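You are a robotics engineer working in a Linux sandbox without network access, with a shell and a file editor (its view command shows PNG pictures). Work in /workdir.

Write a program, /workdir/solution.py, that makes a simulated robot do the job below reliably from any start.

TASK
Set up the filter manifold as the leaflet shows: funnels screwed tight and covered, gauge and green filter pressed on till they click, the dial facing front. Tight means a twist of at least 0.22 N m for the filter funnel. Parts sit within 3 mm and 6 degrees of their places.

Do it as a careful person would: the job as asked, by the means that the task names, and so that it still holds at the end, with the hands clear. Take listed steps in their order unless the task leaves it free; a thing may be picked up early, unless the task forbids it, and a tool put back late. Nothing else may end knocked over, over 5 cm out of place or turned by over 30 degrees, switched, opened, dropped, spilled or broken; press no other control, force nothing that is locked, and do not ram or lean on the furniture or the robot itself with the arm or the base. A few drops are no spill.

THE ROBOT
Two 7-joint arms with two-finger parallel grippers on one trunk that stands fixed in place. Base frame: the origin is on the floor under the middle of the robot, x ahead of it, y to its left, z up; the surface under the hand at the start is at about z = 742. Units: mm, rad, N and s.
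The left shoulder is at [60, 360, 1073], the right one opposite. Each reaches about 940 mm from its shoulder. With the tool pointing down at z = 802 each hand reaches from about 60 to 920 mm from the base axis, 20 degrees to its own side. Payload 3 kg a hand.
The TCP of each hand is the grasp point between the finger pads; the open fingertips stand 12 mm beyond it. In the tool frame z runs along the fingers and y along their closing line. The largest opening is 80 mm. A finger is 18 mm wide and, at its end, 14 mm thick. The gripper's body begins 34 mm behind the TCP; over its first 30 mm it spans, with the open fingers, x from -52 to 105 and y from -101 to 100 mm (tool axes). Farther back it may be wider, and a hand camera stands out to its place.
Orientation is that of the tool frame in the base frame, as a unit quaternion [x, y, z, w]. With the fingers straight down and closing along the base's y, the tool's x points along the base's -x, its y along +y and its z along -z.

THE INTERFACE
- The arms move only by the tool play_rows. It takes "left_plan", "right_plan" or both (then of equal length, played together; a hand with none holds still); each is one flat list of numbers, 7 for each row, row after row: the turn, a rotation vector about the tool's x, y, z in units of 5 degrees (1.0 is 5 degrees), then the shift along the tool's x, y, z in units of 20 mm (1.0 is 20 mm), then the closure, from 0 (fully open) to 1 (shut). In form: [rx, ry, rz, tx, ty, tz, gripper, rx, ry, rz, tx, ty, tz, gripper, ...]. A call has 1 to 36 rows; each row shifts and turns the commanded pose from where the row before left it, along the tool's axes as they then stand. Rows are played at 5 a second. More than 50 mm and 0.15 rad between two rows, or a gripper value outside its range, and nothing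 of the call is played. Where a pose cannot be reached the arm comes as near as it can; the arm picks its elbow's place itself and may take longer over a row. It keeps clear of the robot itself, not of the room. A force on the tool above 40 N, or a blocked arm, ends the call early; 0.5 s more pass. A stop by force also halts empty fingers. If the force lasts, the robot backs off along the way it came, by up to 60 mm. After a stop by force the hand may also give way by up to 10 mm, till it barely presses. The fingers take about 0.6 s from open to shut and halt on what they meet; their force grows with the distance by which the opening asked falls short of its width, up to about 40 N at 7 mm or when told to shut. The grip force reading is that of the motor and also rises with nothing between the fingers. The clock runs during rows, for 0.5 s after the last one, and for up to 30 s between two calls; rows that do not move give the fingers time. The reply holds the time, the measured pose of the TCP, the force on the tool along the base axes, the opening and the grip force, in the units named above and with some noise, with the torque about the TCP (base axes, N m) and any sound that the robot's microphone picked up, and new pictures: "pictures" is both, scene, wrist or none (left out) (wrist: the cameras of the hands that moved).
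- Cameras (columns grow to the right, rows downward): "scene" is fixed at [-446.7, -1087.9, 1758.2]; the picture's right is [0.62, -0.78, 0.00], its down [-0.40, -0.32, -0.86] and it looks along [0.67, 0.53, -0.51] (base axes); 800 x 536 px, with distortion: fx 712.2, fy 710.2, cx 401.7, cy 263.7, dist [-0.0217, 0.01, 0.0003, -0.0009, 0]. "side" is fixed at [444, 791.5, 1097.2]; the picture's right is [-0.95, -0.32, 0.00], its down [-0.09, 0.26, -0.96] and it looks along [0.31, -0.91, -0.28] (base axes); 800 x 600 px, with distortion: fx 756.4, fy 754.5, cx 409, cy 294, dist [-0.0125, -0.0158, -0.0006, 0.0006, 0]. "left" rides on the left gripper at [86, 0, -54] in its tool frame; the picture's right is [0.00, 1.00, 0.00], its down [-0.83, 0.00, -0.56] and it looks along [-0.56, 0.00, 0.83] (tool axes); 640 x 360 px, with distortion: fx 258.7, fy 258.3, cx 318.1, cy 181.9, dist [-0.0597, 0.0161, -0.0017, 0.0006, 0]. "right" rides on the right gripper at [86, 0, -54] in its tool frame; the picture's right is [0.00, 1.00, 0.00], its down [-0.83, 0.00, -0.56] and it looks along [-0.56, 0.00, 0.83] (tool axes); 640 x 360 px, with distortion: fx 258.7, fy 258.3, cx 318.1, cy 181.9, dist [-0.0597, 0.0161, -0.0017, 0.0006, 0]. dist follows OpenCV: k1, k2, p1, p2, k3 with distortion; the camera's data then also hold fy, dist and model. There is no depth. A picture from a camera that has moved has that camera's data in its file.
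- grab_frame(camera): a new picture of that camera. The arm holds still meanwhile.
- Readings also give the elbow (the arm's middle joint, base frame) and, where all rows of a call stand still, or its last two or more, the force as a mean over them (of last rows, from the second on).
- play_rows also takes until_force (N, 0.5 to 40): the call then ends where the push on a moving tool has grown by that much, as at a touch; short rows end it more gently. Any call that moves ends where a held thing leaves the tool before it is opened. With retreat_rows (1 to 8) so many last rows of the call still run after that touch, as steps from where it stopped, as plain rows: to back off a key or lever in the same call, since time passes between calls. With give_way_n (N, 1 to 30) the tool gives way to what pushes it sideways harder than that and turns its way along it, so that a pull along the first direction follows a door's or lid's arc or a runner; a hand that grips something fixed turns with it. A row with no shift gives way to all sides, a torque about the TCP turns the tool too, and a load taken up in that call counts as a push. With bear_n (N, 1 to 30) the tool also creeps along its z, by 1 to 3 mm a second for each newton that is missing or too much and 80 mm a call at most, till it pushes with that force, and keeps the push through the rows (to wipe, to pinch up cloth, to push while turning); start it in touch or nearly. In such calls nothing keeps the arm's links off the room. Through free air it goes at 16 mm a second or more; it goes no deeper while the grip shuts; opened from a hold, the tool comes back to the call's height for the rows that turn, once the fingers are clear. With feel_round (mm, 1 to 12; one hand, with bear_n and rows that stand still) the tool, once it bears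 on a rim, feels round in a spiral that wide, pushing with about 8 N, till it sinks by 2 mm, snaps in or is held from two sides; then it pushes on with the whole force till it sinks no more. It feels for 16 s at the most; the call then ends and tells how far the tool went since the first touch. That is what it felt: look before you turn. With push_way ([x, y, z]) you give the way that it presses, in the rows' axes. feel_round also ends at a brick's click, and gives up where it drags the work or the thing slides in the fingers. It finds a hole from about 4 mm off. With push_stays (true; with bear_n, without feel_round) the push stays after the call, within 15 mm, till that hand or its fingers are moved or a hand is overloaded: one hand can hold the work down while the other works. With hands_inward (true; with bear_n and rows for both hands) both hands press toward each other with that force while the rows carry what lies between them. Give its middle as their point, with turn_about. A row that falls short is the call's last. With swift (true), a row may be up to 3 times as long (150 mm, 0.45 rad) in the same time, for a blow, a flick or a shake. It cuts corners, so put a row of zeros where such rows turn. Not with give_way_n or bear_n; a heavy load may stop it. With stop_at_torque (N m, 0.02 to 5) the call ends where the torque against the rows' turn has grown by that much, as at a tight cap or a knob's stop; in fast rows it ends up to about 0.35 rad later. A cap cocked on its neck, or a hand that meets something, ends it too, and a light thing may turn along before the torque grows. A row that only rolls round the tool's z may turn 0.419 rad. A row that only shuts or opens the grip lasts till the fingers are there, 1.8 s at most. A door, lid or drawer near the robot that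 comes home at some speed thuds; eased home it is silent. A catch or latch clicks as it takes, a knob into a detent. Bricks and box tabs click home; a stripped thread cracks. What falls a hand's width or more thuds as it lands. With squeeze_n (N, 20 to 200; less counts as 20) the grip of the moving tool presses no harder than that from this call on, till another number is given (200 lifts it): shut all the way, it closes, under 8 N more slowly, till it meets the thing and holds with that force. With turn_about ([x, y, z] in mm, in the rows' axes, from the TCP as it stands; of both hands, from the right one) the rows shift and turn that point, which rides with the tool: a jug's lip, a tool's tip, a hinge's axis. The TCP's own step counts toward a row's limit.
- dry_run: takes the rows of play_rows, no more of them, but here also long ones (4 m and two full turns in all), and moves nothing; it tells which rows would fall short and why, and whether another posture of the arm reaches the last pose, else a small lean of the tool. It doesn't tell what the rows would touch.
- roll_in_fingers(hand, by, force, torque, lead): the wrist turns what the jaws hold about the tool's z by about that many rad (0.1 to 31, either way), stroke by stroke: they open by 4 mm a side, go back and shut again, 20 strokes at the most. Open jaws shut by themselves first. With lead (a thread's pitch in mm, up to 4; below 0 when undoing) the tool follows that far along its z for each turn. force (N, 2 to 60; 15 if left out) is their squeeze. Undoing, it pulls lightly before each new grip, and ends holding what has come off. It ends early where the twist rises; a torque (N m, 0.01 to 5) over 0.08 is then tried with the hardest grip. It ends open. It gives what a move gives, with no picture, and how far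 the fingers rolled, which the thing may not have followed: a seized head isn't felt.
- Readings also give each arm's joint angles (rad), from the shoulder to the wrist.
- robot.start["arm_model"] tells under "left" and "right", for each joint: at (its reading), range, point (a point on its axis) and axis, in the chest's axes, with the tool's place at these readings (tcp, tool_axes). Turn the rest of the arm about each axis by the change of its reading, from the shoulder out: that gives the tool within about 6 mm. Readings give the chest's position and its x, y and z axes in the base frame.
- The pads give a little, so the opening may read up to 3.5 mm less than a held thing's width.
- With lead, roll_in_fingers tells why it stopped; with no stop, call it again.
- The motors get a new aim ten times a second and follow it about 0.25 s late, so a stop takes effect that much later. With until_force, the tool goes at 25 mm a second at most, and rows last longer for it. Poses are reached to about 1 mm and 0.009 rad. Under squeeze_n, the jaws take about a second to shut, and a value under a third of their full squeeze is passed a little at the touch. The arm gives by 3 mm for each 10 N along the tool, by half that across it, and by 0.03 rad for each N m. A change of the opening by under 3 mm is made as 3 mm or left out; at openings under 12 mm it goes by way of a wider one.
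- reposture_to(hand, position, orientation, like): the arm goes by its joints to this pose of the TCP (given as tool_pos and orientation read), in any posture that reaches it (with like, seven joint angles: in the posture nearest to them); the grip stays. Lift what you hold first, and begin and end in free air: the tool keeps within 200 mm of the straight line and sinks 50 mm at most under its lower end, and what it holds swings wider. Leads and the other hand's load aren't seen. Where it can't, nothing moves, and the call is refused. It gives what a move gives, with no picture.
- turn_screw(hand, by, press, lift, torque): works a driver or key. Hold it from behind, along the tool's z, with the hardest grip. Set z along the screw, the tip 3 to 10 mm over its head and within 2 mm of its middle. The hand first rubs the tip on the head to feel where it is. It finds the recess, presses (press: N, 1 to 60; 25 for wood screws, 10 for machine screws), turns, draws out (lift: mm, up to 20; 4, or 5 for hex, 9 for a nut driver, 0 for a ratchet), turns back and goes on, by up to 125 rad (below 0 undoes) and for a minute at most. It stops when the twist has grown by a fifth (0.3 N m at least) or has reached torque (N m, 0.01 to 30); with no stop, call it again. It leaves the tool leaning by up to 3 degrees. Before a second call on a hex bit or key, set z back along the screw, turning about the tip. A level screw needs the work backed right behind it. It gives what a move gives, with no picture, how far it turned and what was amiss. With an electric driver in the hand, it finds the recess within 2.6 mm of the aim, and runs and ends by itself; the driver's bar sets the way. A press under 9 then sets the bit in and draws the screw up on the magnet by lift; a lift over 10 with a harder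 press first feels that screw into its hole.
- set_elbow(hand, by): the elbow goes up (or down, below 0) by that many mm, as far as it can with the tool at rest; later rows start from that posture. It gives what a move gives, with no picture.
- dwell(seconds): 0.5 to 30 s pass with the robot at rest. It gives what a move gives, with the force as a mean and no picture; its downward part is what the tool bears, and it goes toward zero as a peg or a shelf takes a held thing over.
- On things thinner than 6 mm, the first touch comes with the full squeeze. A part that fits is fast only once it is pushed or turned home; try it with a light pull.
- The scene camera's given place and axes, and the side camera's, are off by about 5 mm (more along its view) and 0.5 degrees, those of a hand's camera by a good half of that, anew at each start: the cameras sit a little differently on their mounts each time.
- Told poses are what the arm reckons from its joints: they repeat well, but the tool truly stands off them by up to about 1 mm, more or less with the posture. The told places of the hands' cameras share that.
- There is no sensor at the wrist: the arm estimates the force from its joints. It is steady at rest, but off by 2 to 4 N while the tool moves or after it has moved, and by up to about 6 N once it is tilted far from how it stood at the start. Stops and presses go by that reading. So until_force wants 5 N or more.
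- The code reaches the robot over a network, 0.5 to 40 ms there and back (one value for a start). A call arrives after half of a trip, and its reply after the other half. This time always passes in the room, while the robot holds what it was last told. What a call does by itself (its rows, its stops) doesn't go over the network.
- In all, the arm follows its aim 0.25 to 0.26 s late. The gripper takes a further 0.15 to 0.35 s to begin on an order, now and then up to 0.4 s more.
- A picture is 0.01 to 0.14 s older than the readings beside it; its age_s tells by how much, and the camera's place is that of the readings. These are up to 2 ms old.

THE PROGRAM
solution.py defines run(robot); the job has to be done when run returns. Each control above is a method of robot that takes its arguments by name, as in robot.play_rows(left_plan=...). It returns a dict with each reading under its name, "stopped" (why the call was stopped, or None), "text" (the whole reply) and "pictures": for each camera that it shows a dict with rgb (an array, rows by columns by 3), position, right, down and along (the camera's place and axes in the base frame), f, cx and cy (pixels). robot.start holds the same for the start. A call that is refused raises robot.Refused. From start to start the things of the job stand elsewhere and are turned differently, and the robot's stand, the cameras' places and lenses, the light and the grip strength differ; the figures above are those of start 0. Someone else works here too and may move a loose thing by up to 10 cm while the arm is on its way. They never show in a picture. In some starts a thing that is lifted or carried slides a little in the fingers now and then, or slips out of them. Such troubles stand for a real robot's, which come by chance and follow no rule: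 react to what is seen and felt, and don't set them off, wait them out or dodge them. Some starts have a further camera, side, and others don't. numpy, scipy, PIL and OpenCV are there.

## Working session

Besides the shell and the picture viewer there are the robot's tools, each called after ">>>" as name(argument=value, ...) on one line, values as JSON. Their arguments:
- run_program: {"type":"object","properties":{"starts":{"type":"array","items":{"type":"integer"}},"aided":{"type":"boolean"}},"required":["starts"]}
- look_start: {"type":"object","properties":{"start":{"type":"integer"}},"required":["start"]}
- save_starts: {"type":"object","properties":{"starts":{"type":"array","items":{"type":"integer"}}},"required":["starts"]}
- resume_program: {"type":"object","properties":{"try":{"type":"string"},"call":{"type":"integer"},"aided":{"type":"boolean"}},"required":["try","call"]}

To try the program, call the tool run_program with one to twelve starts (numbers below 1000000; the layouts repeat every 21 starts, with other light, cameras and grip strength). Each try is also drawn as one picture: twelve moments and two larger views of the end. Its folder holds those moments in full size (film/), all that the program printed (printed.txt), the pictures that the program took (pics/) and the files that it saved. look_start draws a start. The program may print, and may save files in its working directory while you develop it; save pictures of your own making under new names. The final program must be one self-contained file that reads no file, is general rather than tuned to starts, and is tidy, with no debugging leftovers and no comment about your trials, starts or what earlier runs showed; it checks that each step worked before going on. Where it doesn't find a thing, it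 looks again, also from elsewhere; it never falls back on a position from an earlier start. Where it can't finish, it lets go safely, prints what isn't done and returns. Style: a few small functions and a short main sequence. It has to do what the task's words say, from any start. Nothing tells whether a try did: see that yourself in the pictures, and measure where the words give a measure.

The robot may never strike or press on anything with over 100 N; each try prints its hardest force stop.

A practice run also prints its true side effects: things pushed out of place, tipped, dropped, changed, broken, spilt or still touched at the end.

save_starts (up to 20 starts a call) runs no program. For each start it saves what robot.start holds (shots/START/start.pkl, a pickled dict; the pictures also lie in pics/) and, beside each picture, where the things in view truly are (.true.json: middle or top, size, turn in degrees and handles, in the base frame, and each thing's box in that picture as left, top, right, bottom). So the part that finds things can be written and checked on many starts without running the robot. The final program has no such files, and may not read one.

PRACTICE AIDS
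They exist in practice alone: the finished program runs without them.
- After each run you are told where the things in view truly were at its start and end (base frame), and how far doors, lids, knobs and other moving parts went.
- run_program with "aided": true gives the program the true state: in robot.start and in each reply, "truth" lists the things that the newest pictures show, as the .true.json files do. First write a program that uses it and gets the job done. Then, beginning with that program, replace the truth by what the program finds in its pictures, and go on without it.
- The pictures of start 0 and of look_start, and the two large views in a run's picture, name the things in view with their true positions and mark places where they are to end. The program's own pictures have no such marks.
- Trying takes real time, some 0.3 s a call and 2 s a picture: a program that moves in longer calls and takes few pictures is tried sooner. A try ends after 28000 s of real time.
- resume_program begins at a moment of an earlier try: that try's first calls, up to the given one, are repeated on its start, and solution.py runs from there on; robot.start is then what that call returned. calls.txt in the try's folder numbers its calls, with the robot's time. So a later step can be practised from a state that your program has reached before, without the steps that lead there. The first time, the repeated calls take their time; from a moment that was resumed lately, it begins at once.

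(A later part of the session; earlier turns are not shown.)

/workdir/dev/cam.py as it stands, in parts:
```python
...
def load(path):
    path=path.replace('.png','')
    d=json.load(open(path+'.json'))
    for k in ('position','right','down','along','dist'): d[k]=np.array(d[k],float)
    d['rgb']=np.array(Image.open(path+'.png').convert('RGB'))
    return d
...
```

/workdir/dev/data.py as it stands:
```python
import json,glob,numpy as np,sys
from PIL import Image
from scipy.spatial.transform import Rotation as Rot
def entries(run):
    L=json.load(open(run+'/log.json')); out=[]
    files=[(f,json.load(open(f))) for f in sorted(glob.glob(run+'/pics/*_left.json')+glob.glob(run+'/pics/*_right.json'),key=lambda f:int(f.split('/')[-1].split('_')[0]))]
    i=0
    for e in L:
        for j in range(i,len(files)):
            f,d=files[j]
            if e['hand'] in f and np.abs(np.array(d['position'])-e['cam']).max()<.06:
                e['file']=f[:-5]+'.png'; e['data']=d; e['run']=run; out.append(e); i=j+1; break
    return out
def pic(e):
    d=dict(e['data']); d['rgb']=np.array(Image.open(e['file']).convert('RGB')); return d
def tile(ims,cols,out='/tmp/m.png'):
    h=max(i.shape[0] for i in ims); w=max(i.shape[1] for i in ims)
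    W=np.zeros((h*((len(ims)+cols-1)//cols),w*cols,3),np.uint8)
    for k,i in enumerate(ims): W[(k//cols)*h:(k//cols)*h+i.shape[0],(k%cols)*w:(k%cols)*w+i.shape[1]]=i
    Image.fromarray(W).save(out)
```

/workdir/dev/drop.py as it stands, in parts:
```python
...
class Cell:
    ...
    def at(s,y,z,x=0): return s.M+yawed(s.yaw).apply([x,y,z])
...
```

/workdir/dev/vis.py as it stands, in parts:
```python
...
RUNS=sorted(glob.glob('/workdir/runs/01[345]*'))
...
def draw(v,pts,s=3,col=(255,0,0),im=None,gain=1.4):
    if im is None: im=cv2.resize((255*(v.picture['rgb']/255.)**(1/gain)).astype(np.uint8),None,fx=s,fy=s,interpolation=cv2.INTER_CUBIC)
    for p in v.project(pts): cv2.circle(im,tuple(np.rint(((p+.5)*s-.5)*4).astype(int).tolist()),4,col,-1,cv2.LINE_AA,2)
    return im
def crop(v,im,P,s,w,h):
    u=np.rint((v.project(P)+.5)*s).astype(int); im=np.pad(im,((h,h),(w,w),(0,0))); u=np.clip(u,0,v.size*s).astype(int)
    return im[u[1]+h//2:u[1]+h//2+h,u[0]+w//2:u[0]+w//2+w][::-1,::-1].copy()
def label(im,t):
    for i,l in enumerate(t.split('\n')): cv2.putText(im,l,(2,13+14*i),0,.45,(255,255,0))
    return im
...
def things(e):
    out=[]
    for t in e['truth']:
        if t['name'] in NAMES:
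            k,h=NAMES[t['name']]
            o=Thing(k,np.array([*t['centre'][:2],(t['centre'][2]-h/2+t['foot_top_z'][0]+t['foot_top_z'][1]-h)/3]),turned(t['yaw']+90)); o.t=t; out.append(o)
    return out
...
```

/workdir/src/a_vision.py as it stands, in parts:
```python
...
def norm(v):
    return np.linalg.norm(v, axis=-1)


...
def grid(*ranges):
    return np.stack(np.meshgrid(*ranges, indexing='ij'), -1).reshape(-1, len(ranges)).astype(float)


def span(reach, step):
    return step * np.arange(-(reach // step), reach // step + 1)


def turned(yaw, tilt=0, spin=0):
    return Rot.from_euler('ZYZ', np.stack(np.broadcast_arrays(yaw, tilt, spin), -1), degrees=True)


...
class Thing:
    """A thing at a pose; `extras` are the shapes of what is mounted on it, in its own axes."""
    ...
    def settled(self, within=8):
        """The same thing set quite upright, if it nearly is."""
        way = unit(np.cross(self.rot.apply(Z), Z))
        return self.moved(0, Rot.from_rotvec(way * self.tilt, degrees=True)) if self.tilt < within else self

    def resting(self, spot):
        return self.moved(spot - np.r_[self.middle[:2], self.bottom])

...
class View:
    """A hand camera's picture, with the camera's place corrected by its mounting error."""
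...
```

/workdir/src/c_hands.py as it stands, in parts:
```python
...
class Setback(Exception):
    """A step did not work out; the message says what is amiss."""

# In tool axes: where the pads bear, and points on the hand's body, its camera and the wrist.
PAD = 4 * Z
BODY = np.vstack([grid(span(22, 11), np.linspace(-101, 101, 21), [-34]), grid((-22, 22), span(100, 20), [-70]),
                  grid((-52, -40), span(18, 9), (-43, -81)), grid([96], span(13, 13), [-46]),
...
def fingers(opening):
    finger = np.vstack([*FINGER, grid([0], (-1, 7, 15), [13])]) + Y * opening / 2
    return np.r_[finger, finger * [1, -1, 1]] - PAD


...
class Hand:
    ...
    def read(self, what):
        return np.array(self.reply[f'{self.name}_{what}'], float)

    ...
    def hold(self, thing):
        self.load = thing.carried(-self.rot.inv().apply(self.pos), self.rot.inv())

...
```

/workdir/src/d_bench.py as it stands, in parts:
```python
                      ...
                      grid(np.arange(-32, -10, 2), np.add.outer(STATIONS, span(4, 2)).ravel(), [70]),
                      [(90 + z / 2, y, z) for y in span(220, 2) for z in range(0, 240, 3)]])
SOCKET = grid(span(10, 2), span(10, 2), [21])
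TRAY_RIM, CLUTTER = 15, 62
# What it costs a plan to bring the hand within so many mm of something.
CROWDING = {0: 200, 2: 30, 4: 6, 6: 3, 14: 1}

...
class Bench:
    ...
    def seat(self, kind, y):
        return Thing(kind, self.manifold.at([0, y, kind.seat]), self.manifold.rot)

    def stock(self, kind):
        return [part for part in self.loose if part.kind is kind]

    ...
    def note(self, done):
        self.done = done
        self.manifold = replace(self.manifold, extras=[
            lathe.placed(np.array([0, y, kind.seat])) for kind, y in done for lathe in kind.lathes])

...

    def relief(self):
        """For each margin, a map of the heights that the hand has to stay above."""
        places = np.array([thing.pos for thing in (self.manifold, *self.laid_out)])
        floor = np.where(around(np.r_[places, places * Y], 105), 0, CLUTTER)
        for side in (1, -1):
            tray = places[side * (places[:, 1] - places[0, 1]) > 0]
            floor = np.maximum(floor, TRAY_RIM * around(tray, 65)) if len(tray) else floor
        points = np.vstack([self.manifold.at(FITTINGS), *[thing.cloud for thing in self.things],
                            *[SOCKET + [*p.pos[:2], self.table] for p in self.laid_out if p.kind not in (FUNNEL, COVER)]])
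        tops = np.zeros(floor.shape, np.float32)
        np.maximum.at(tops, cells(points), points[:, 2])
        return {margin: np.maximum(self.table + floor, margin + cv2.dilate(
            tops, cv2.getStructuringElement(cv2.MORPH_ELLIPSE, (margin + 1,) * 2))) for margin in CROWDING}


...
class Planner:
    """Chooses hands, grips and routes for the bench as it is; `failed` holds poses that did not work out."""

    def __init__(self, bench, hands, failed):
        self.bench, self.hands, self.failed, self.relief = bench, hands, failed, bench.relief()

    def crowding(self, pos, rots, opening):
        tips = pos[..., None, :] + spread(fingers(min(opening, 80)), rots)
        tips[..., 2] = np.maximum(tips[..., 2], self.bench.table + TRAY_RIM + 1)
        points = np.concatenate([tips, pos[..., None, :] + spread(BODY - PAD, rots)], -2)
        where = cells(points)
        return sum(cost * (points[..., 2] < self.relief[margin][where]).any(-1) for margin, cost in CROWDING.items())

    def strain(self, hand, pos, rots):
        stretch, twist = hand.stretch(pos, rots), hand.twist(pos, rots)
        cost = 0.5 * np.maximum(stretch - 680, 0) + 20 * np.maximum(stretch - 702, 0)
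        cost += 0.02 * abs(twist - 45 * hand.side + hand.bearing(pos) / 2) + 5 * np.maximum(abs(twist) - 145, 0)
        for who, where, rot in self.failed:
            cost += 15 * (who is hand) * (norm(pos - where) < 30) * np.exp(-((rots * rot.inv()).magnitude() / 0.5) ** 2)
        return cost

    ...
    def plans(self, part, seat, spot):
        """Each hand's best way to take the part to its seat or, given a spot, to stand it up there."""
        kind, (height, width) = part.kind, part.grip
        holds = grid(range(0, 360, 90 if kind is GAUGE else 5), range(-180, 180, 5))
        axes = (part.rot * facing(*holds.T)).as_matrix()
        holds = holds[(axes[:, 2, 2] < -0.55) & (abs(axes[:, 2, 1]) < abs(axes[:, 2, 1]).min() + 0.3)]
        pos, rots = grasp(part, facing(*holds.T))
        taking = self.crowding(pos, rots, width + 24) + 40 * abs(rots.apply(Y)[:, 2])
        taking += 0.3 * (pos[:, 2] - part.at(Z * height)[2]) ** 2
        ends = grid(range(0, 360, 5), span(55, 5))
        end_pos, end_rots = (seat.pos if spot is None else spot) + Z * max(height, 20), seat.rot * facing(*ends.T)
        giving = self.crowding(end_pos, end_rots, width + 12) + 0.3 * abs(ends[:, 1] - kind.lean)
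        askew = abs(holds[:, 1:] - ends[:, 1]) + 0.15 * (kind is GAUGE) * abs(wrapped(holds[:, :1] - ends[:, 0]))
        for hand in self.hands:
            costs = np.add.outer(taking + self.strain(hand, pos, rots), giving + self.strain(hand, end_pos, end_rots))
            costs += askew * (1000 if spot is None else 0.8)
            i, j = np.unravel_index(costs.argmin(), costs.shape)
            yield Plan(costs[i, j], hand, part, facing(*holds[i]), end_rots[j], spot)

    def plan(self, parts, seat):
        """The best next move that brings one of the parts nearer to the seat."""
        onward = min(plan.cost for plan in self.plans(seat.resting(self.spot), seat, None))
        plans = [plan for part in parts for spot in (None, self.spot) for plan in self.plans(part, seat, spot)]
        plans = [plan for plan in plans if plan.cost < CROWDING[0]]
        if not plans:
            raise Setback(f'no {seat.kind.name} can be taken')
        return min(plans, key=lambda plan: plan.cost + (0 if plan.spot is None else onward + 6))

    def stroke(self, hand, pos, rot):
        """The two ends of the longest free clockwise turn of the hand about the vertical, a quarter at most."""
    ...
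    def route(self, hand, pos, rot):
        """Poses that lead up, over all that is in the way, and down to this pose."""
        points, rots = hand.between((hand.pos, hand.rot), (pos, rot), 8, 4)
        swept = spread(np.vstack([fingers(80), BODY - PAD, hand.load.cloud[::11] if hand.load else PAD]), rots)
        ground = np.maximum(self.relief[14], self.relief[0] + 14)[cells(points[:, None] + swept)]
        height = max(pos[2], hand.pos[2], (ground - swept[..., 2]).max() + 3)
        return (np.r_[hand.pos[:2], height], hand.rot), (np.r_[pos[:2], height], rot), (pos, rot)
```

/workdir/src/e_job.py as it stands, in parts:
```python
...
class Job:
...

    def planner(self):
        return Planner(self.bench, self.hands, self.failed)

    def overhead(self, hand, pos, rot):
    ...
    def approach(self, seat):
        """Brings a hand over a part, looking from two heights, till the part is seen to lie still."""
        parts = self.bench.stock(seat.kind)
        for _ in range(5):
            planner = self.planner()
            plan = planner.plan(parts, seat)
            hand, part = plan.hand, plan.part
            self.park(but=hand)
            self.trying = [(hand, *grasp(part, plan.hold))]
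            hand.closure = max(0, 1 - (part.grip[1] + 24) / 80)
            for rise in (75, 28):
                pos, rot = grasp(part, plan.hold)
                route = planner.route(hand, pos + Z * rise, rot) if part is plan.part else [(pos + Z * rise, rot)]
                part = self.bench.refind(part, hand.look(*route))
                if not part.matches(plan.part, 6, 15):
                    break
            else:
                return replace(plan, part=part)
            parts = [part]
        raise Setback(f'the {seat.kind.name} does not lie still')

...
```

```bash
cd /workdir && cat > dev/t_plan.py <<'E'
exec(open('/workdir/dev/vis.py').read())
class R: start={}
def work(r):
    out=[r[-12:]]; T={}
    for e in entries(r):
        if e['tag']=='survey' and e['n']<14:
            for t in things(e): T[tuple(t.t['centre'])]=t
    job=Job(R); b=job.bench; b.manifold=[t for t in T.values() if t.kind is MANIFOLD][0]; b.loose=[t for t in T.values() if t.kind is not MANIFOLD]; b.laid_out=list(b.loose); t0=time.time()
    out.append(str(b.manifold.pos.round()))
    def hl(r): h=np.degrees(np.arctan2(-r.apply(Y)[0],r.apply(Y)[1])); return '%d/%d'%(round(h),round(np.degrees(np.arcsin((turned(-h)*r).apply(Z)[0]))))
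    for kind,y in STEPS:
        while True:
            P=job.planner(); p=P.plan(b.stock(kind),b.seat(kind,y)); b.loose.remove(p.part)
            out.append(f"{kind.name.split()[1][:3]}{p.part.pos[0]:.0f}{p.hand.name[0].upper()} {p.cost:.0f} {hl(p.part.rot*p.hold)}>{hl(p.end)}{'*' if p.spot is not None else ''}")
            if p.spot is None: break
            b.loose.append(Thing(kind,p.spot,p.end*p.hold.inv()).settled(25))
        if kind is FUNNEL: out[-1]+=str([hl(x) for x in job.planner().stroke(p.hand,b.seat(kind,y).pos+68*Z,p.end)])
        b.note(b.done+[(kind,y)])
    return ' | '.join(out)+f' {time.time()-t0:.0f}s'
with Pool(2) as p:
    for o in p.imap(work,[r for r in RUNS if '015' not in r or r[-2:] in('t6','t9')]): print(o)
E
python3 dev/t_plan.py
```

```text
s/013_start0 | [ 821. -128.  742.] | gau688L 8 -1/25>-3/25 | fil818L 1 -11/10>-18/10* | fil637R 2 12/10>57/10 | sup655L 20 -6/40>-13/40 | sup755L 1 -6/10>-18/10* | sup637R 11 12/10>7/10 | sup855L 3 -6/15>-18/15* | sup637R 6 12/10>77/10 | fun631R 1 0/25>12/25['67/25', '-23/25'] | fun731R 2 0/25>42/25['97/25', '7/25'] | fun831R 2 0/25>42/25['57/25', '-33/25'] | cov821R 20 -5/15>22/15 | cov722R 14 -5/10>7/10 | cov622R 14 -5/10>7/10 10s
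/013_start15 | [833. -72. 744.] | gau686L 4 2/20>3/20 | fil816L 1 -13/10>-17/10* | fil646R 3 13/10>38/10 | sup647L 17 -3/30>-7/30 | sup747L 1 -3/10>-17/10* | sup646R 12 13/30>63/30 | sup847L 1 -3/10>-17/10* | sup646R 11 13/25>63/25 | fun665R 3 2/30>13/30['68/30', '-22/30'] | fun765R 2 2/25>48/25['83/25', '18/25'] | fun865R 2 2/25>48/25['88/25', '-2/25'] | cov669R 26 -3/30>13/30 | cov769R 19 -3/15>18/15 | cov869R 18 -3/15>8/15 10s
s/013_start2 | [ 811. -205.  742.] | gau679R 5 -5/20>-6/20 | fil809L 3 -10/15>-21/15* | fil633R 2 9/10>54/10 | sup653R 8 40/15>64/15 | sup753L 1 -5/10>-21/10* | sup633R 9 9/0>74/0 | sup852L 4 -5/20>-21/20* | sup633R 6 9/10>64/10 | fun625R 1 -6/25>9/25['59/25', '-31/25'] | fun724R 2 -6/25>39/25['94/25', '4/25'] | fun823R 2 -11/25>39/25['109/25', '19/25'] | cov613R 14 -11/10>9/10 | cov812R 14 -6/10>4/10 | cov712R 14 -11/0>4/0 10s
s/013_start4 | [819. -72. 732.] | gau645L 5 1/15>1/15 | fil775L 1 -9/10>-19/10* | fil634R 2 16/10>61/10 | sup608L 15 -4/25>-64/25 | sup708L 1 -4/10>-19/10* | sup634R 12 16/30>71/30 | sup808L 1 -4/10>-19/10* | sup634R 9 16/10>76/10 | fun626R 1 2/25>11/25['71/25', '-19/25'] | fun726R 2 2/25>46/25['91/25', '26/25'] | fun826R 2 2/25>46/25['61/25', '-29/25'] | cov631R 25 -3/25>11/25 | cov830R 16 -3/15>11/15 | cov730R 14 -3/10>6/10 10s
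s/014_start1 | [ 796. -155.  731.] | gau678L 8 -3/25>-4/25 | fil808L 1 -23/10>-19/10* | fil612R 2 11/10>56/10 | sup649R 13 22/35>51/35 | sup749L 1 -3/10>-19/10* | sup612R 6 11/10>-64/10 | sup849L 3 -3/15>-19/15* | sup612R 6 11/10>66/10 | fun618R 1 -4/25>11/25['66/25', '-24/25'] | fun718R 2 -4/25>41/25['66/25', '-24/25'] | fun818R 2 -9/25>41/25['111/25', '21/25'] | cov611R 14 -9/10>11/10 | cov710R 14 -9/0>6/0 | cov810R 14 -4/10>6/10 9s
/014_start10 | [ 803. -155.  734.] | gau685L 8 -7/25>-5/25 | fil814L 1 -17/10>-20/10* | fil620R 2 10/10>55/10 | sup663L 1 -7/10>-20/10* | sup620R 9 10/20>45/20 | sup763L 1 -7/10>-20/10* | sup620R 11 10/10>10/10 | sup862L 4 -7/20>-20/20* | sup620R 6 10/10>35/10 | fun609R 1 -1/25>10/25['65/25', '-25/25'] | fun709R 2 -1/25>40/25['60/25', '-30/25'] | fun808R 2 -1/25>40/25['110/25', '20/25'] | cov796R 14 -6/10>15/10 | cov696R 14 -6/10>10/10 | cov597R 14 -6/0>5/0 11s
/014_start12 | [809. -61. 743.] | gau665L 5 -2/15>2/15 | fil795L 1 -17/10>-18/10* | fil623R 2 17/10>62/10 | sup634L 12 -2/30>-68/30 | sup734L 1 -2/10>-18/10* | sup623R 13 17/15>12/15 | sup834L 1 -2/10>-18/10* | sup623R 6 17/10>47/10 | fun656R 1 2/25>12/25['72/25', '-18/25'] | fun756R 2 2/25>47/25['67/25', '-23/25'] | fun856R 2 -3/25>47/25['107/25', '22/25'] | cov759R 10 -3/10>17/10* | cov623L 7 -18/15>-23/15 | cov859R 16 -3/15>12/15 | cov659R 14 -3/10>7/10 11s
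s/014_start3 | [ 822. -151.  740.] | gau656L 10 -5/30>-3/30 | fil785L 1 -10/10>-18/10* | fil638R 2 12/10>57/10 | sup631R 10 25/25>42/25 | sup830L 1 -5/10>-18/10* | sup638R 11 12/25>77/25 | sup730L 1 -5/10>-18/10* | sup638R 6 12/10>47/10 | fun635R 1 -4/25>12/25['67/25', '-23/25'] | fun734R 2 -4/25>42/25['92/25', '2/25'] | fun834R 2 1/25>42/25['92/25', '2/25'] | cov627R 16 -9/15>17/15 | cov826R 14 -4/10>7/10 | cov726R 14 -9/10>7/10 10s
s/014_start5 | [ 824. -126.  738.] | gau698L 8 0/25>-1/25 | fil828L 2 -15/10>-21/10* | fil640R 2 14/10>59/10 | sup663L 1 -5/10>-21/10* | sup640R 12 14/25>64/25 | sup763L 1 -5/10>-21/10* | sup640R 7 14/10>49/10 | sup863L 3 -5/15>-21/15* | sup640R 6 14/10>64/10 | fun647R 1 -2/25>9/25['69/25', '-21/25'] | fun747R 2 -2/25>44/25['94/25', '14/25'] | fun847R 2 -2/25>44/25['59/25', '-31/25'] | cov643R 20 -7/15>19/15 | cov743R 14 -7/10>9/10 | cov843R 15 -7/10>4/10 12s
s/014_start7 | [ 825. -135.  735.] | gau674L 10 -6/30>-3/30 | fil803L 1 -6/10>-18/10* | fil641R 2 12/10>57/10 | sup651L 1 -6/10>-18/10* | sup641R 14 12/20>12/20 | sup750L 1 -6/10>-18/10* | sup641R 11 12/10>7/10 | sup849L 3 -6/15>-18/15* | sup641R 8 12/15>-58/15 | fun653R 1 -3/25>12/25['67/25', '-23/25'] | fun753R 2 -3/25>42/25['62/25', '-28/25'] | fun853R 2 -8/25>42/25['87/25', '-3/25'] | cov648R 20 -8/15>17/15 | cov748R 14 -8/10>7/10 | cov848R 16 -3/15>7/15 11s
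s/015_start6 | [811. -63. 731.] | gau655L 5 4/15>2/15 | fil784L 1 -11/10>-18/10* | fil625R 2 17/10>62/10 | sup612L 12 -1/30>-68/30 | sup811L 1 -1/10>-18/10* | sup625R 13 17/15>12/15 | sup711L 1 -1/10>-18/10* | sup625R 6 17/10>47/10 | fun647R 1 3/25>12/25['72/25', '-18/25'] | fun747R 2 3/25>47/25['67/25', '-23/25'] | fun847R 2 13/25>47/25['102/25', '22/25'] | cov752R 10 -2/10>17/10* | cov625L 8 -18/15>-23/15 | cov852R 16 -2/15>12/15 | cov652R 14 -2/10>7/10 11s
s/015_start9 | [ 813. -114.  740.] | gau693L 7 -2/20>-1/20 | fil823L 1 -22/10>-21/10* | fil629R 2 14/10>59/10 | sup662L 18 -2/30>-6/30 | sup762L 1 -2/10>-21/10* | sup629R 11 14/10>9/10 | sup862L 3 -2/15>-21/15* | sup629R 6 14/10>59/10 | fun648R 1 -1/25>14/25['69/25', '-21/25'] | fun748R 2 -1/25>44/25['99/25', '24/25'] | fun848R 2 -6/25>44/25['64/25', '-26/25'] | cov645R 17 -6/15>19/15 | cov745R 14 -6/10>9/10 | cov845R 15 -6/10>4/10 10s
```

```bash
cd /workdir && cat > /tmp/a.py <<'E'
exec(open('/workdir/dev/vis.py').read())
import pickle
ims=[]
for r in RUNS:
    if '015' in r and r[-2:] not in('t6','t9'): continue
    s=int(r.split('start')[1]); E=[e for e in entries(r) if e['tag']=='survey']
    m=[t for e in E for t in things(e) if t.kind is MANIFOLD][0]
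    st=pickle.load(open(f'shots/{s}/start.pkl','rb'))
    if 'side' not in st['pictures']: continue
    v=View(st['pictures']['side'],np.zeros(3),UPRIGHT,80,np.zeros(6),100)
    P=m.at(np.array([(90+z/2,y,z) for y in (-220,220) for z in range(0,240,6)]+[(90+z/2,y,z) for y in range(-220,220,8) for z in (0,240)]))
    ims.append(label(crop(v,draw(v,P,s=1.3),m.at([130,0,100]),1.3,480,420)[::-1,::-1].copy(),r[-8:]))
tile(ims,4)
E
python3 /tmp/a.py
```

```text
(no output)
```

View /tmp/m.png

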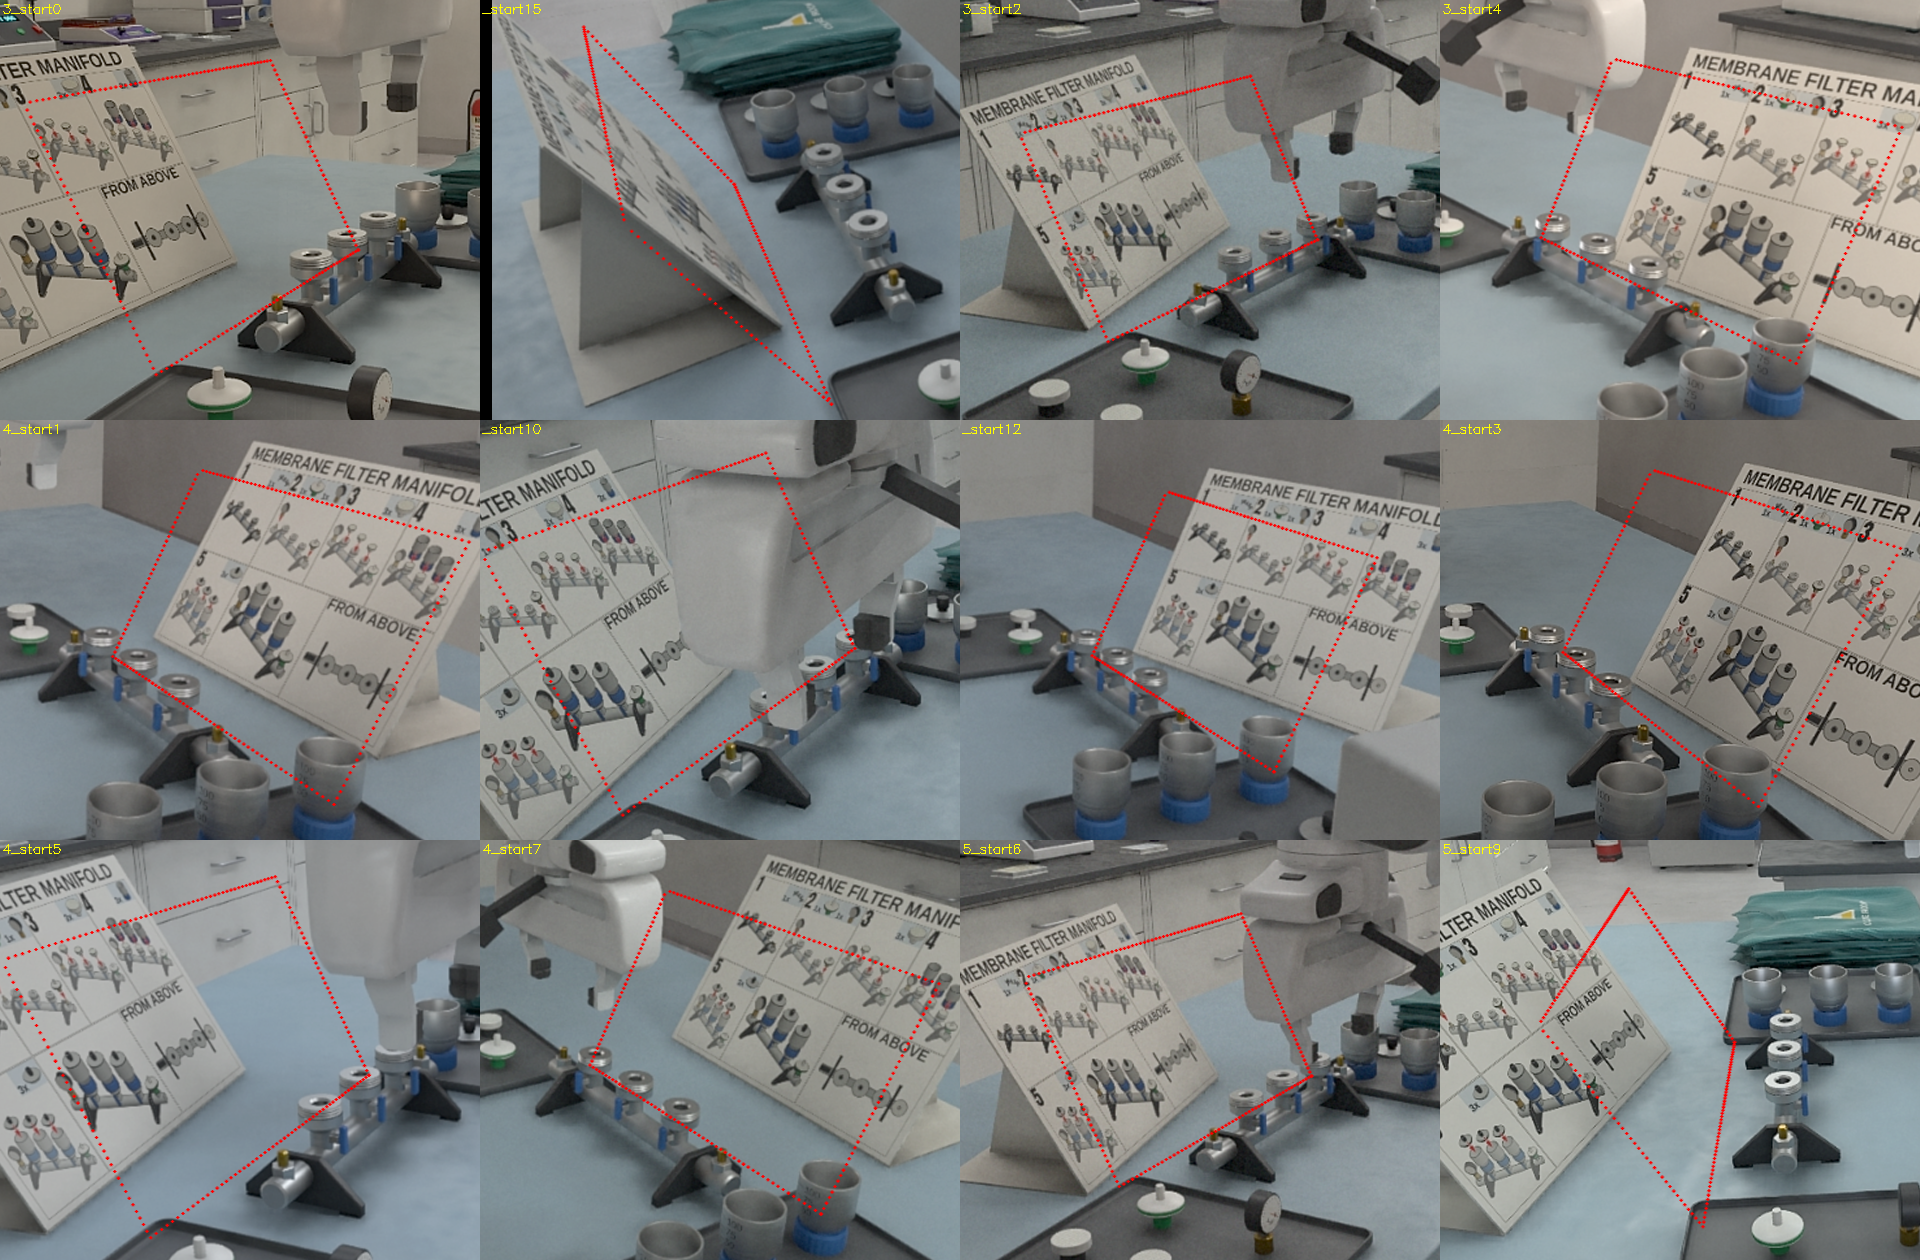

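```bash
cd /workdir && python3 - <<'E'
def sub(p,*pairs):
    s=open(p).read()
    for a,b in pairs:
        assert s.count(a)==1,(p,a,s.count(a)); s=s.replace(a,b)
    open(p,'w').write(s)
open('dev/ed.py','w').write('''def sub(p,*pairs):
    p='/workdir/'+p; s=open(p).read()
    for a,b in pairs:
        assert s.count(a)==1,(p,a,s.count(a)); s=s.replace(a,b)
    open(p,'w').write(s)
''')
sub('src/c_hands.py',
("""# In tool axes: where the pads bear, and points on the hand's body, its camera and the wrist.
PAD = 4 * Z
""","""# In tool axes: where the pads bear; points on a finger's tip and back; points on the body, camera and wrist.
PAD = 4 * Z
FINGER_BACK = np.array([*grid((-9, 0, 9), (0, 7), [12]), *[
    (x, np.interp(z, (-23, -5, 12), (26, 18, 14)), z) for x in (-10, 0, 10) for z in range(-24, 13, 4)]])
"""),
("np.vstack([*FINGER, grid([0], (-1, 7, 15), [13])]) + Y","FINGER_BACK + Y"))
sub('src/d_bench.py',
("(90 + z / 2, y, z)","(95 + 0.6 * z, y, z)"),
("""SOCKET = grid(span(10, 2), span(10, 2), [21])
TRAY_RIM, CLUTTER = 15, 62
""","""SOCKET = grid(span(10, 2), span(10, 2), [21])
# Heights that the hand's body keeps over the bare bench, over the trays, and everywhere else.
BARE, TRAY, CLUTTER = 5, 19, 62
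"""),
("def relief(self):","def relief(self, but):"),
("105), 0, CLUTTER)","105), BARE, CLUTTER)"),
("TRAY_RIM * around","TRAY * around"),
("*[thing.cloud for thing in self.things],","*[thing.cloud for thing in self.things if thing is not but],"),
("self.bench.table + TRAY_RIM + 1","self.bench.table + TRAY + 1"),
('''    """Chooses hands, grips and routes for the bench as it is; `failed` holds poses that did not work out."""

    def __init__(self, bench, hands, failed):
        self.bench, self.hands, self.failed, self.relief = bench, hands, failed, bench.relief()
''','''    """Chooses hand, grip and route for one part; `failed` holds poses that did not work out."""

    def __init__(self, bench, hands, failed, part):
        self.bench, self.hands, self.failed, self.part, self.relief = bench, hands, failed, part, bench.relief(part)
'''),
('''    def plan(self, parts, seat):
        """The best next move that brings one of the parts nearer to the seat."""
        onward = min(plan.cost for plan in self.plans(seat.resting(self.spot), seat, None))
        plans = [plan for part in parts for spot in (None, self.spot) for plan in self.plans(part, seat, spot)]
        plans = [plan for plan in plans if plan.cost < CROWDING[0]]
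        if not plans:
            raise Setback(f'no {seat.kind.name} can be taken')
        return min(plans, key=lambda plan: plan.cost + (0 if plan.spot is None else onward + 6))
''','''    def choices(self, seat):
        """The workable next moves that bring the part nearer to the seat."""
        detour = 6 + min(plan.cost for plan in self.plans(seat.resting(self.spot), seat, None))
        return [replace(plan, cost=plan.cost + extra) for spot, extra in ((None, 0), (self.spot, detour))
                for plan in self.plans(self.part, seat, spot) if plan.cost < CROWDING[0]]
'''),
("cost += 0.02 * abs(twist","cost += 0.05 * abs(twist"),
("+ 0.3 * abs(ends[:, 1] - kind.lean)","+ 0.4 * abs(ends[:, 1] - kind.lean)"))
sub('src/e_job.py',
("""    def planner(self):
        return Planner(self.bench, self.hands, self.failed)
""","""    def planner(self, part=None):
        return Planner(self.bench, self.hands, self.failed, part)

    def plan(self, parts, seat):
        plans = [plan for part in parts for plan in self.planner(part).choices(seat)]
        if not plans:
            raise Setback(f'no {seat.kind.name} can be taken')
        return min(plans, key=lambda plan: plan.cost)
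"""),
("""            planner = self.planner()
            plan = planner.plan(parts, seat)
""","""            plan = self.plan(parts, seat)
"""),
("route = planner.route(hand, pos + Z * rise, rot) if","route = self.planner().route(hand, pos + Z * rise, rot) if"))
sub('dev/t_plan.py',("P=job.planner(); p=P.plan(","p=job.plan("),("[r for r in RUNS if '015' not in r or r[-2:] in('t6','t9')]","RUNS[:6]"))
E
python3 dev/t_plan.py
cat > dev/wrap.py <<'E'


# ---- development logging
import json, sys, time, traceback
cv2.setNumThreads(0)
np.set_printoptions(suppress=True, precision=1, linewidth=200)
_LOG, _N, _TRUTH, _F = [], [0], [[]], []
_NAMES = {GAUGE: ('vacuum gauge', 67), FILTER: ('pump guard filter', 48), SUPPORT: ('membrane support', 26), FUNNEL: ('filter funnel', 80), COVER: ('funnel cover', 29), MANIFOLD: ('filter manifold', 90)}
def _say(*a):
    if not _F: _F.append(open('trace.txt', 'w'))
    print(*a, file=_F[0], flush=True)
def _hl(r):
    h = np.degrees(np.arctan2(-r.apply(Y)[0], r.apply(Y)[1]))
    return '%d/%d/%d' % (round(h), round(np.degrees(np.arcsin((turned(-h) * r).apply(Z)[0]))), round(np.degrees(np.arcsin(r.apply(Y)[2]))))
def _tell(t):
    n, h = _NAMES[t.kind]; c = t.at(Z * h / 2); T = [o for o in _TRUTH[0] if o['name'] == n]
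    s = f"{t.kind.name.split()[1]} s {t.score:.2f} at {c} tilt {t.tilt:.0f}"
    if t.kind in (GAUGE, MANIFOLD): s += ' yaw %.1f' % np.degrees(np.arctan2(*t.rot.apply(X)[1::-1]))
    if T:
        o = min(T, key=lambda o: norm(c - o['centre'])); s += f" ERR {c - o['centre']} tilt {o['tilt']}" + (f" yaw {o['yaw'] + 90}" if t.kind in (GAUGE, MANIFOLD) else '')
    return s
def _wrap(owner, name, after):
    f = owner[name] if isinstance(owner, dict) else getattr(owner, name)
    def g(*a, **k):
        r = f(*a, **k); after(r, *a, **k); return r
    owner.__setitem__(name, g) if isinstance(owner, dict) else setattr(owner, name, g)
def _stack(): return [f.name for f in traceback.extract_stack() if f.name in ('park', 'sweep', 'approach', 'pick', 'set_down', 'install', 'insert', 'press', 'screw', 'let_go', 'release', 'jaws', 'review', 'refind', 'refind_manifold', 'check_load', 'confirm', 'hover', 'withdraw', 'shove')]
class _Robot:
    def __init__(s, robot): s.robot, s.start, s.Refused = robot, robot.start, robot.Refused
    def __getattr__(s, k): return getattr(s.robot, k)
    def play_rows(s, **k):
        l = s.robot.play_rows(**k); _N[0] += 1; n = 'left' if 'left_plan' in k else 'right'; h = _JOB[0].hands[n == 'right']; tag = '.'.join(_stack()[-2:])
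        extra = [x[:130] for x in l['text'].split('\n') if not x.startswith(('left_', 'right_', 'chest', 'clock', 'truth')) and 'joints allow' not in x]
        _say(_N[0], tag, n[0], 't', l['clock'], l[n + '_tool_pos'], _hl(Rot.from_quat(l[n + '_orientation'])), 'F', l[n + '_ft_force'], 'Tz', l[n + '_wrist_torque'][2], 'o', l[n + '_opening'], extra or '')
        if l.get('pictures'):
            _TRUTH[0] = l.get('truth', []) + (_TRUTH[0] if tag == 'sweep' and _LOG and _LOG[-1]['tag'] == 'sweep' else [])
            e = dict(n=_N[0], tag=tag, hand=n, pos=l[n + '_tool_pos'], quat=l[n + '_orientation'], opening=l[n + '_opening'], truth=l.get('truth', []), cam=list(map(float, l['pictures'][n]['position'])))
            if h.load: e['load'] = [h.load.kind.name, list(h.load.pos), list(h.load.rot.as_quat())]
            _LOG.append(e)
        return l
def _dump():
    for e in _LOG:
        c = _JOB[0].hands[e['hand'] == 'right'].camera
        if c: e['mount'], e['grey'] = [list(map(float, x)) for x in c]
    json.dump(_LOG, open('log.json', 'w'))
_JOB = []
_wrap(Job, '__init__', lambda r, s, robot: _JOB.append(s))
_wrap(Job, 'survey', lambda r, s: [_say('## survey', _tell(t)) for t in s.bench.things if t] + [_say('## done', len(s.bench.done), 'cpu %.0f' % time.process_time())])
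_wrap(Job, 'plan', lambda p, *a: _say('## plan', p.part.kind.name, p.hand.name, '%.0f' % p.cost, _hl(p.part.rot * p.hold), '>', _hl(p.end), p.spot))
_wrap(globals(), 'track', lambda r, t, *a, **k: _say('##', _stack()[-1], _tell(r), 'moved', r.middle - t.middle))
_wrap(globals(), 'fit', lambda r, t, *a, **k: sys._getframe(2).f_code.co_name in ('review', 'install', 'confirm') and _say('##', sys._getframe(2).f_code.co_name, _tell(r), 'moved', r.middle - t.middle))
Setback.__init__ = lambda s, m: (_say('## SETBACK', m), Exception.__init__(s, m))[1]
_run = run
def run(robot):
    try: _run(_Robot(robot))
    finally: _dump(); _say('## END cpu %.0f' % time.process_time())
E
cat > dev/build.sh <<'E'
#!/bin/sh
cd /workdir; cat src/[a-z]_*.py > solution.py; [ "$1" = clean ] || cat dev/wrap.py $1 >> solution.py; python3 -c "import solution" && wc -l solution.py; rm -rf __pycache__
E
chmod +x dev/build.sh; dev/build.sh
```

```text
s/013_start0 | [ 821. -128.  742.] | gau688L 9 -1/25>-3/25 | fil818L 8 -16/10>-18/10* | fil637R 2 12/10>42/10 | sup655L 16 -6/10>-18/10* | sup637R 10 12/25>12/25 | sup755L 10 -6/10>-18/10* | sup637R 4 12/10>7/10 | sup855L 13 -6/15>-18/15* | sup637R 5 12/10>17/10 | fun631R 0 0/25>12/25['67/25', '-23/25'] | fun731R 2 0/25>42/25['97/25', '17/25'] | fun831R 3 0/25>42/25['97/25', '7/25'] | cov622R 8 -5/20>12/20 | cov821R 4 -5/10>7/10 | cov722R 3 -5/5>7/5 14s
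/013_start15 | [833. -72. 744.] | gau686L 6 2/15>3/15 | fil816L 9 -18/10>-17/10* | fil646R 2 13/10>48/10 | sup647L 18 -3/30>-62/30 | sup747L 14 -3/10>-17/10* | sup646R 8 13/20>3/20 | sup847L 12 -3/10>-17/10* | sup646R 6 13/10>18/10 | fun665R 2 2/30>13/30['68/30', '-22/30'] | fun765R 2 2/25>48/25['83/25', '23/25'] | fun865R 3 22/25>48/25['88/25', '13/25'] | cov669R 18 -3/20>23/20 | cov769R 8 -3/20>8/20 | cov869R 8 -3/20>8/20 13s
s/013_start2 | [ 811. -205.  742.] | gau679R 6 -5/20>-6/20 | fil809L 10 -10/15>-21/15* | fil633R 2 9/10>39/10 | sup653R 8 35/15>29/15 | sup753L 12 -5/10>-21/10* | sup633R 6 9/10>49/10 | sup852L 14 -5/20>-21/20* | sup633R 4 9/10>4/10 | fun625R 0 -6/25>9/25['59/25', '-31/25'] | fun724R 2 -6/25>39/25['99/25', '9/25'] | fun823R 3 -31/25>39/25['109/25', '19/25'] | cov613R 4 -11/10>9/10 | cov712R 3 -11/5>4/5 | cov812R 4 -6/10>4/10 11s
s/013_start4 | [819. -72. 732.] | gau645L 2 1/15>1/15 | fil775L 8 -9/10>-19/10* | fil634R 2 16/10>46/10 | sup608L 13 -4/25>-54/25 | sup708L 12 -4/10>-19/10* | sup634R 6 16/15>11/15 | sup808L 11 -4/10>-19/10* | sup634R 5 16/10>21/10 | fun626R 0 2/25>11/25['71/25', '-19/25'] | fun726R 2 2/25>46/25['91/25', '16/25'] | fun826R 3 17/25>46/25['101/25', '16/25'] | cov631R 13 -3/20>21/20 | cov830R 6 -3/15>11/15 | cov730R 4 -3/10>6/10 12s
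s/014_start1 | [ 796. -155.  731.] | gau678L 9 -3/25>-4/25 | fil808L 9 -23/10>-19/10* | fil612R 2 11/10>41/10 | sup649L 11 -8/10>-19/10* | sup612R 5 11/10>21/10 | sup749L 12 -3/10>-19/10* | sup612R 6 11/10>41/10 | sup849L 12 -3/15>-19/15* | sup612R 4 11/10>6/10 | fun618R 0 -4/25>11/25['66/25', '-24/25'] | fun718R 2 -4/25>41/25['111/25', '21/25'] | fun818R 3 -9/25>41/25['111/25', '21/25'] | cov611R 4 -9/10>11/10 | cov710R 3 -9/5>6/5 | cov810R 3 -4/5>6/5 14s
/014_start10 | [ 803. -155.  734.] | gau685L 6 -7/25>-5/25 | fil814L 9 -22/10>-20/10* | fil620R 2 10/10>40/10 | sup663L 11 -7/10>-20/10* | sup620R 5 10/10>45/10 | sup763L 13 -7/10>-20/10* | sup620R 6 10/10>55/10 | sup862L 14 -7/20>-20/20* | sup620R 4 10/10>5/10 | fun609R 0 -1/25>10/25['65/25', '-25/25'] | fun709R 2 -1/25>40/25['105/25', '15/25'] | fun808R 3 -1/25>40/25['110/25', '20/25'] | cov796R 4 -6/10>15/10 | cov696R 3 -6/5>10/5 | cov597R 3 -6/5>5/5 13s
1131 solution.py
```

>>> run_program(starts=[4,0], aided=true)

```text
start 4: the program ran to its end; ended at 1062 s after 398 calls; force stops 0; side effects: none; picture: runs/016_start4/film.png
truly, at the start (base frame, mm): membrane support middle [608.0, 294.0, 750.0], turned -89.0 degrees; funnel cover middle [631.0, -450.0, 750.0], turned -88.0 degrees; membrane support middle [708.0, 295.0, 750.0], turned -89.0 degrees; funnel cover middle [730.0, -446.0, 750.0], turned -88.0 degrees; membrane support middle [808.0, 297.0, 750.0], turned -89.0 degrees; funnel cover middle [830.0, -442.0, 750.0], turned -88.0 degrees; filter funnel middle [626.0, -340.0, 776.0], turned -88.0 degrees; filter funnel middle [726.0, -336.0, 776.0], turned -88.0 degrees; filter funnel middle [826.0, -333.0, 776.0], turned -88.0 degrees; vacuum gauge middle [645.0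, 189.0, 769.0], turned -89.0 degrees; pump guard filter middle [775.0, 191.0, 760.0], turned -89.0 degrees; filter manifold middle [819.0, -72.0, 777.0], turned -89.0 degrees; funnel tray middle [728.0, -391.0, 739.0], turned -88.0 degrees; green plug middle [594.0, 434.0, 739.0], turned 1.0 degrees; white plug middle [629.0, 434.0, 739.0], turned 1.0 degrees; red plug middle [662.0, 435.0, 739.0], turned 1.0 degrees
truly, at the end (base frame, mm): membrane support middle [817.0, 9.0, 819.0], turned -135.0 degrees; funnel cover middle [817.0, 9.0, 899.0], turned -62.0 degrees; membrane support middle [817.0, -73.0, 819.0], turned -108.0 degrees; funnel cover middle [818.0, -73.0, 899.0], turned -72.0 degrees; membrane support middle [818.0, -155.0, 819.0], turned -68.0 degrees; funnel cover middle [819.0, -154.0, 899.0], turned -80.0 degrees; filter funnel middle [817.0, 9.0, 852.0], turned -24.0 degrees; filter funnel middle [818.0, -73.0, 852.0], turned -3.0 degrees; filter funnel middle [819.0, -155.0, 852.0], turned -14.0 degrees; vacuum gauge middle [816.0, 79.0, 821.0], turned -90.0 degrees; pump guard filter middle [819.0, -225.0, 812.0], turned -54.0 degrees; green plug middle [594.0, 434.0, 739.0], turned 1.0 degrees; white plug middle [629.0, 434.0, 739.0], turned 1.0 degrees; red plug middle [662.0, 435.0, 739.0], turned 1.0 degrees; yellow plug middle [693.0, 435.0, 739.0], turned 1.0 degrees; blue plug middle [728.0, 436.0, 739.0], turned 1.0 degrees
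Looking again: the membrane support is not where it was.
Looking again: the membrane support is not where it was.
Looking again: the filter funnel is not where it was.
Looking again: the filter funnel is not where it was.
Looking again: the funnel cover is not where it was.
Looking again: the funnel cover is not where it was.
Looking again: the funnel cover is not where it was.

start 0: the program ran to its end; ended at 1147 s after 416 calls; force stops 0; side effects: none; picture: runs/016_start0/film.png
truly, at the start (base frame, mm): membrane support middle [655.0, 263.0, 760.0], turned -91.0 degrees; funnel cover middle [622.0, -488.0, 760.0], turned -95.0 degrees; membrane support middle [755.0, 261.0, 760.0], turned -91.0 degrees; funnel cover middle [722.0, -496.0, 760.0], turned -95.0 degrees; membrane support middle [855.0, 259.0, 760.0], turned -91.0 degrees; funnel cover middle [821.0, -505.0, 760.0], turned -95.0 degrees; filter funnel middle [631.0, -378.0, 786.0], turned -95.0 degrees; filter funnel middle [731.0, -387.0, 786.0], turned -95.0 degrees; filter funnel middle [831.0, -395.0, 786.0], turned -95.0 degrees; vacuum gauge middle [688.0, 158.0, 779.0], turned -91.0 degrees; pump guard filter middle [818.0, 155.0, 770.0], turned -91.0 degrees; membrane tray middle [754.0, 206.0, 752.0], turned -91.0 degrees; white plug middle [668.0, 391.0, 749.0], turned -3.0 degrees; green plug middle [633.0, 393.0, 749.0], turned -3.0 degrees; red plug middle [701.0, 389.0, 749.0], turned -3.0 degrees; yellow plug middle [731.0, 387.0, 749.0], turned -3.0 degrees
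truly, at the end (base frame, mm): membrane support middle [825.0, -48.0, 829.0], turned -95.0 degrees; funnel cover middle [826.0, -48.0, 909.0], turned -78.0 degrees; membrane support middle [819.0, -130.0, 829.0], turned -105.0 degrees; funnel cover middle [815.0, -211.0, 909.0], turned -81.0 degrees; membrane support middle [814.0, -211.0, 829.0], turned 17.0 degrees; funnel cover middle [820.0, -129.0, 909.0], turned -84.0 degrees; filter funnel middle [825.0, -48.0, 862.0], turned -38.0 degrees; filter funnel middle [820.0, -130.0, 862.0], turned -6.0 degrees; filter funnel middle [814.0, -211.0, 862.0], turned 5.0 degrees; vacuum gauge middle [830.0, 22.0, 831.0], turned -94.0 degrees; pump guard filter middle [810.0, -281.0, 822.0], turned -50.0 degrees; green plug middle [633.0, 393.0, 749.0], turned -3.0 degrees; white plug middle [668.0, 391.0, 749.0], turned -3.0 degrees; red plug middle [701.0, 389.0, 749.0], turned -3.0 degrees; yellow plug middle [731.0, 387.0, 749.0], turned -3.0 degrees; funnel tray middle [726.0, -442.0, 749.0], turned -95.0 degrees
Looking again: the membrane support is not where it was.
Looking again: the membrane support is not where it was.
Looking again: the membrane support slipped out of the fingers.
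Looking again: the filter funnel is not where it was.
Looking again: the filter funnel is not where it was.
Looking again: the funnel cover slipped out of the fingers.
Looking again: the funnel cover is not where it was.
```

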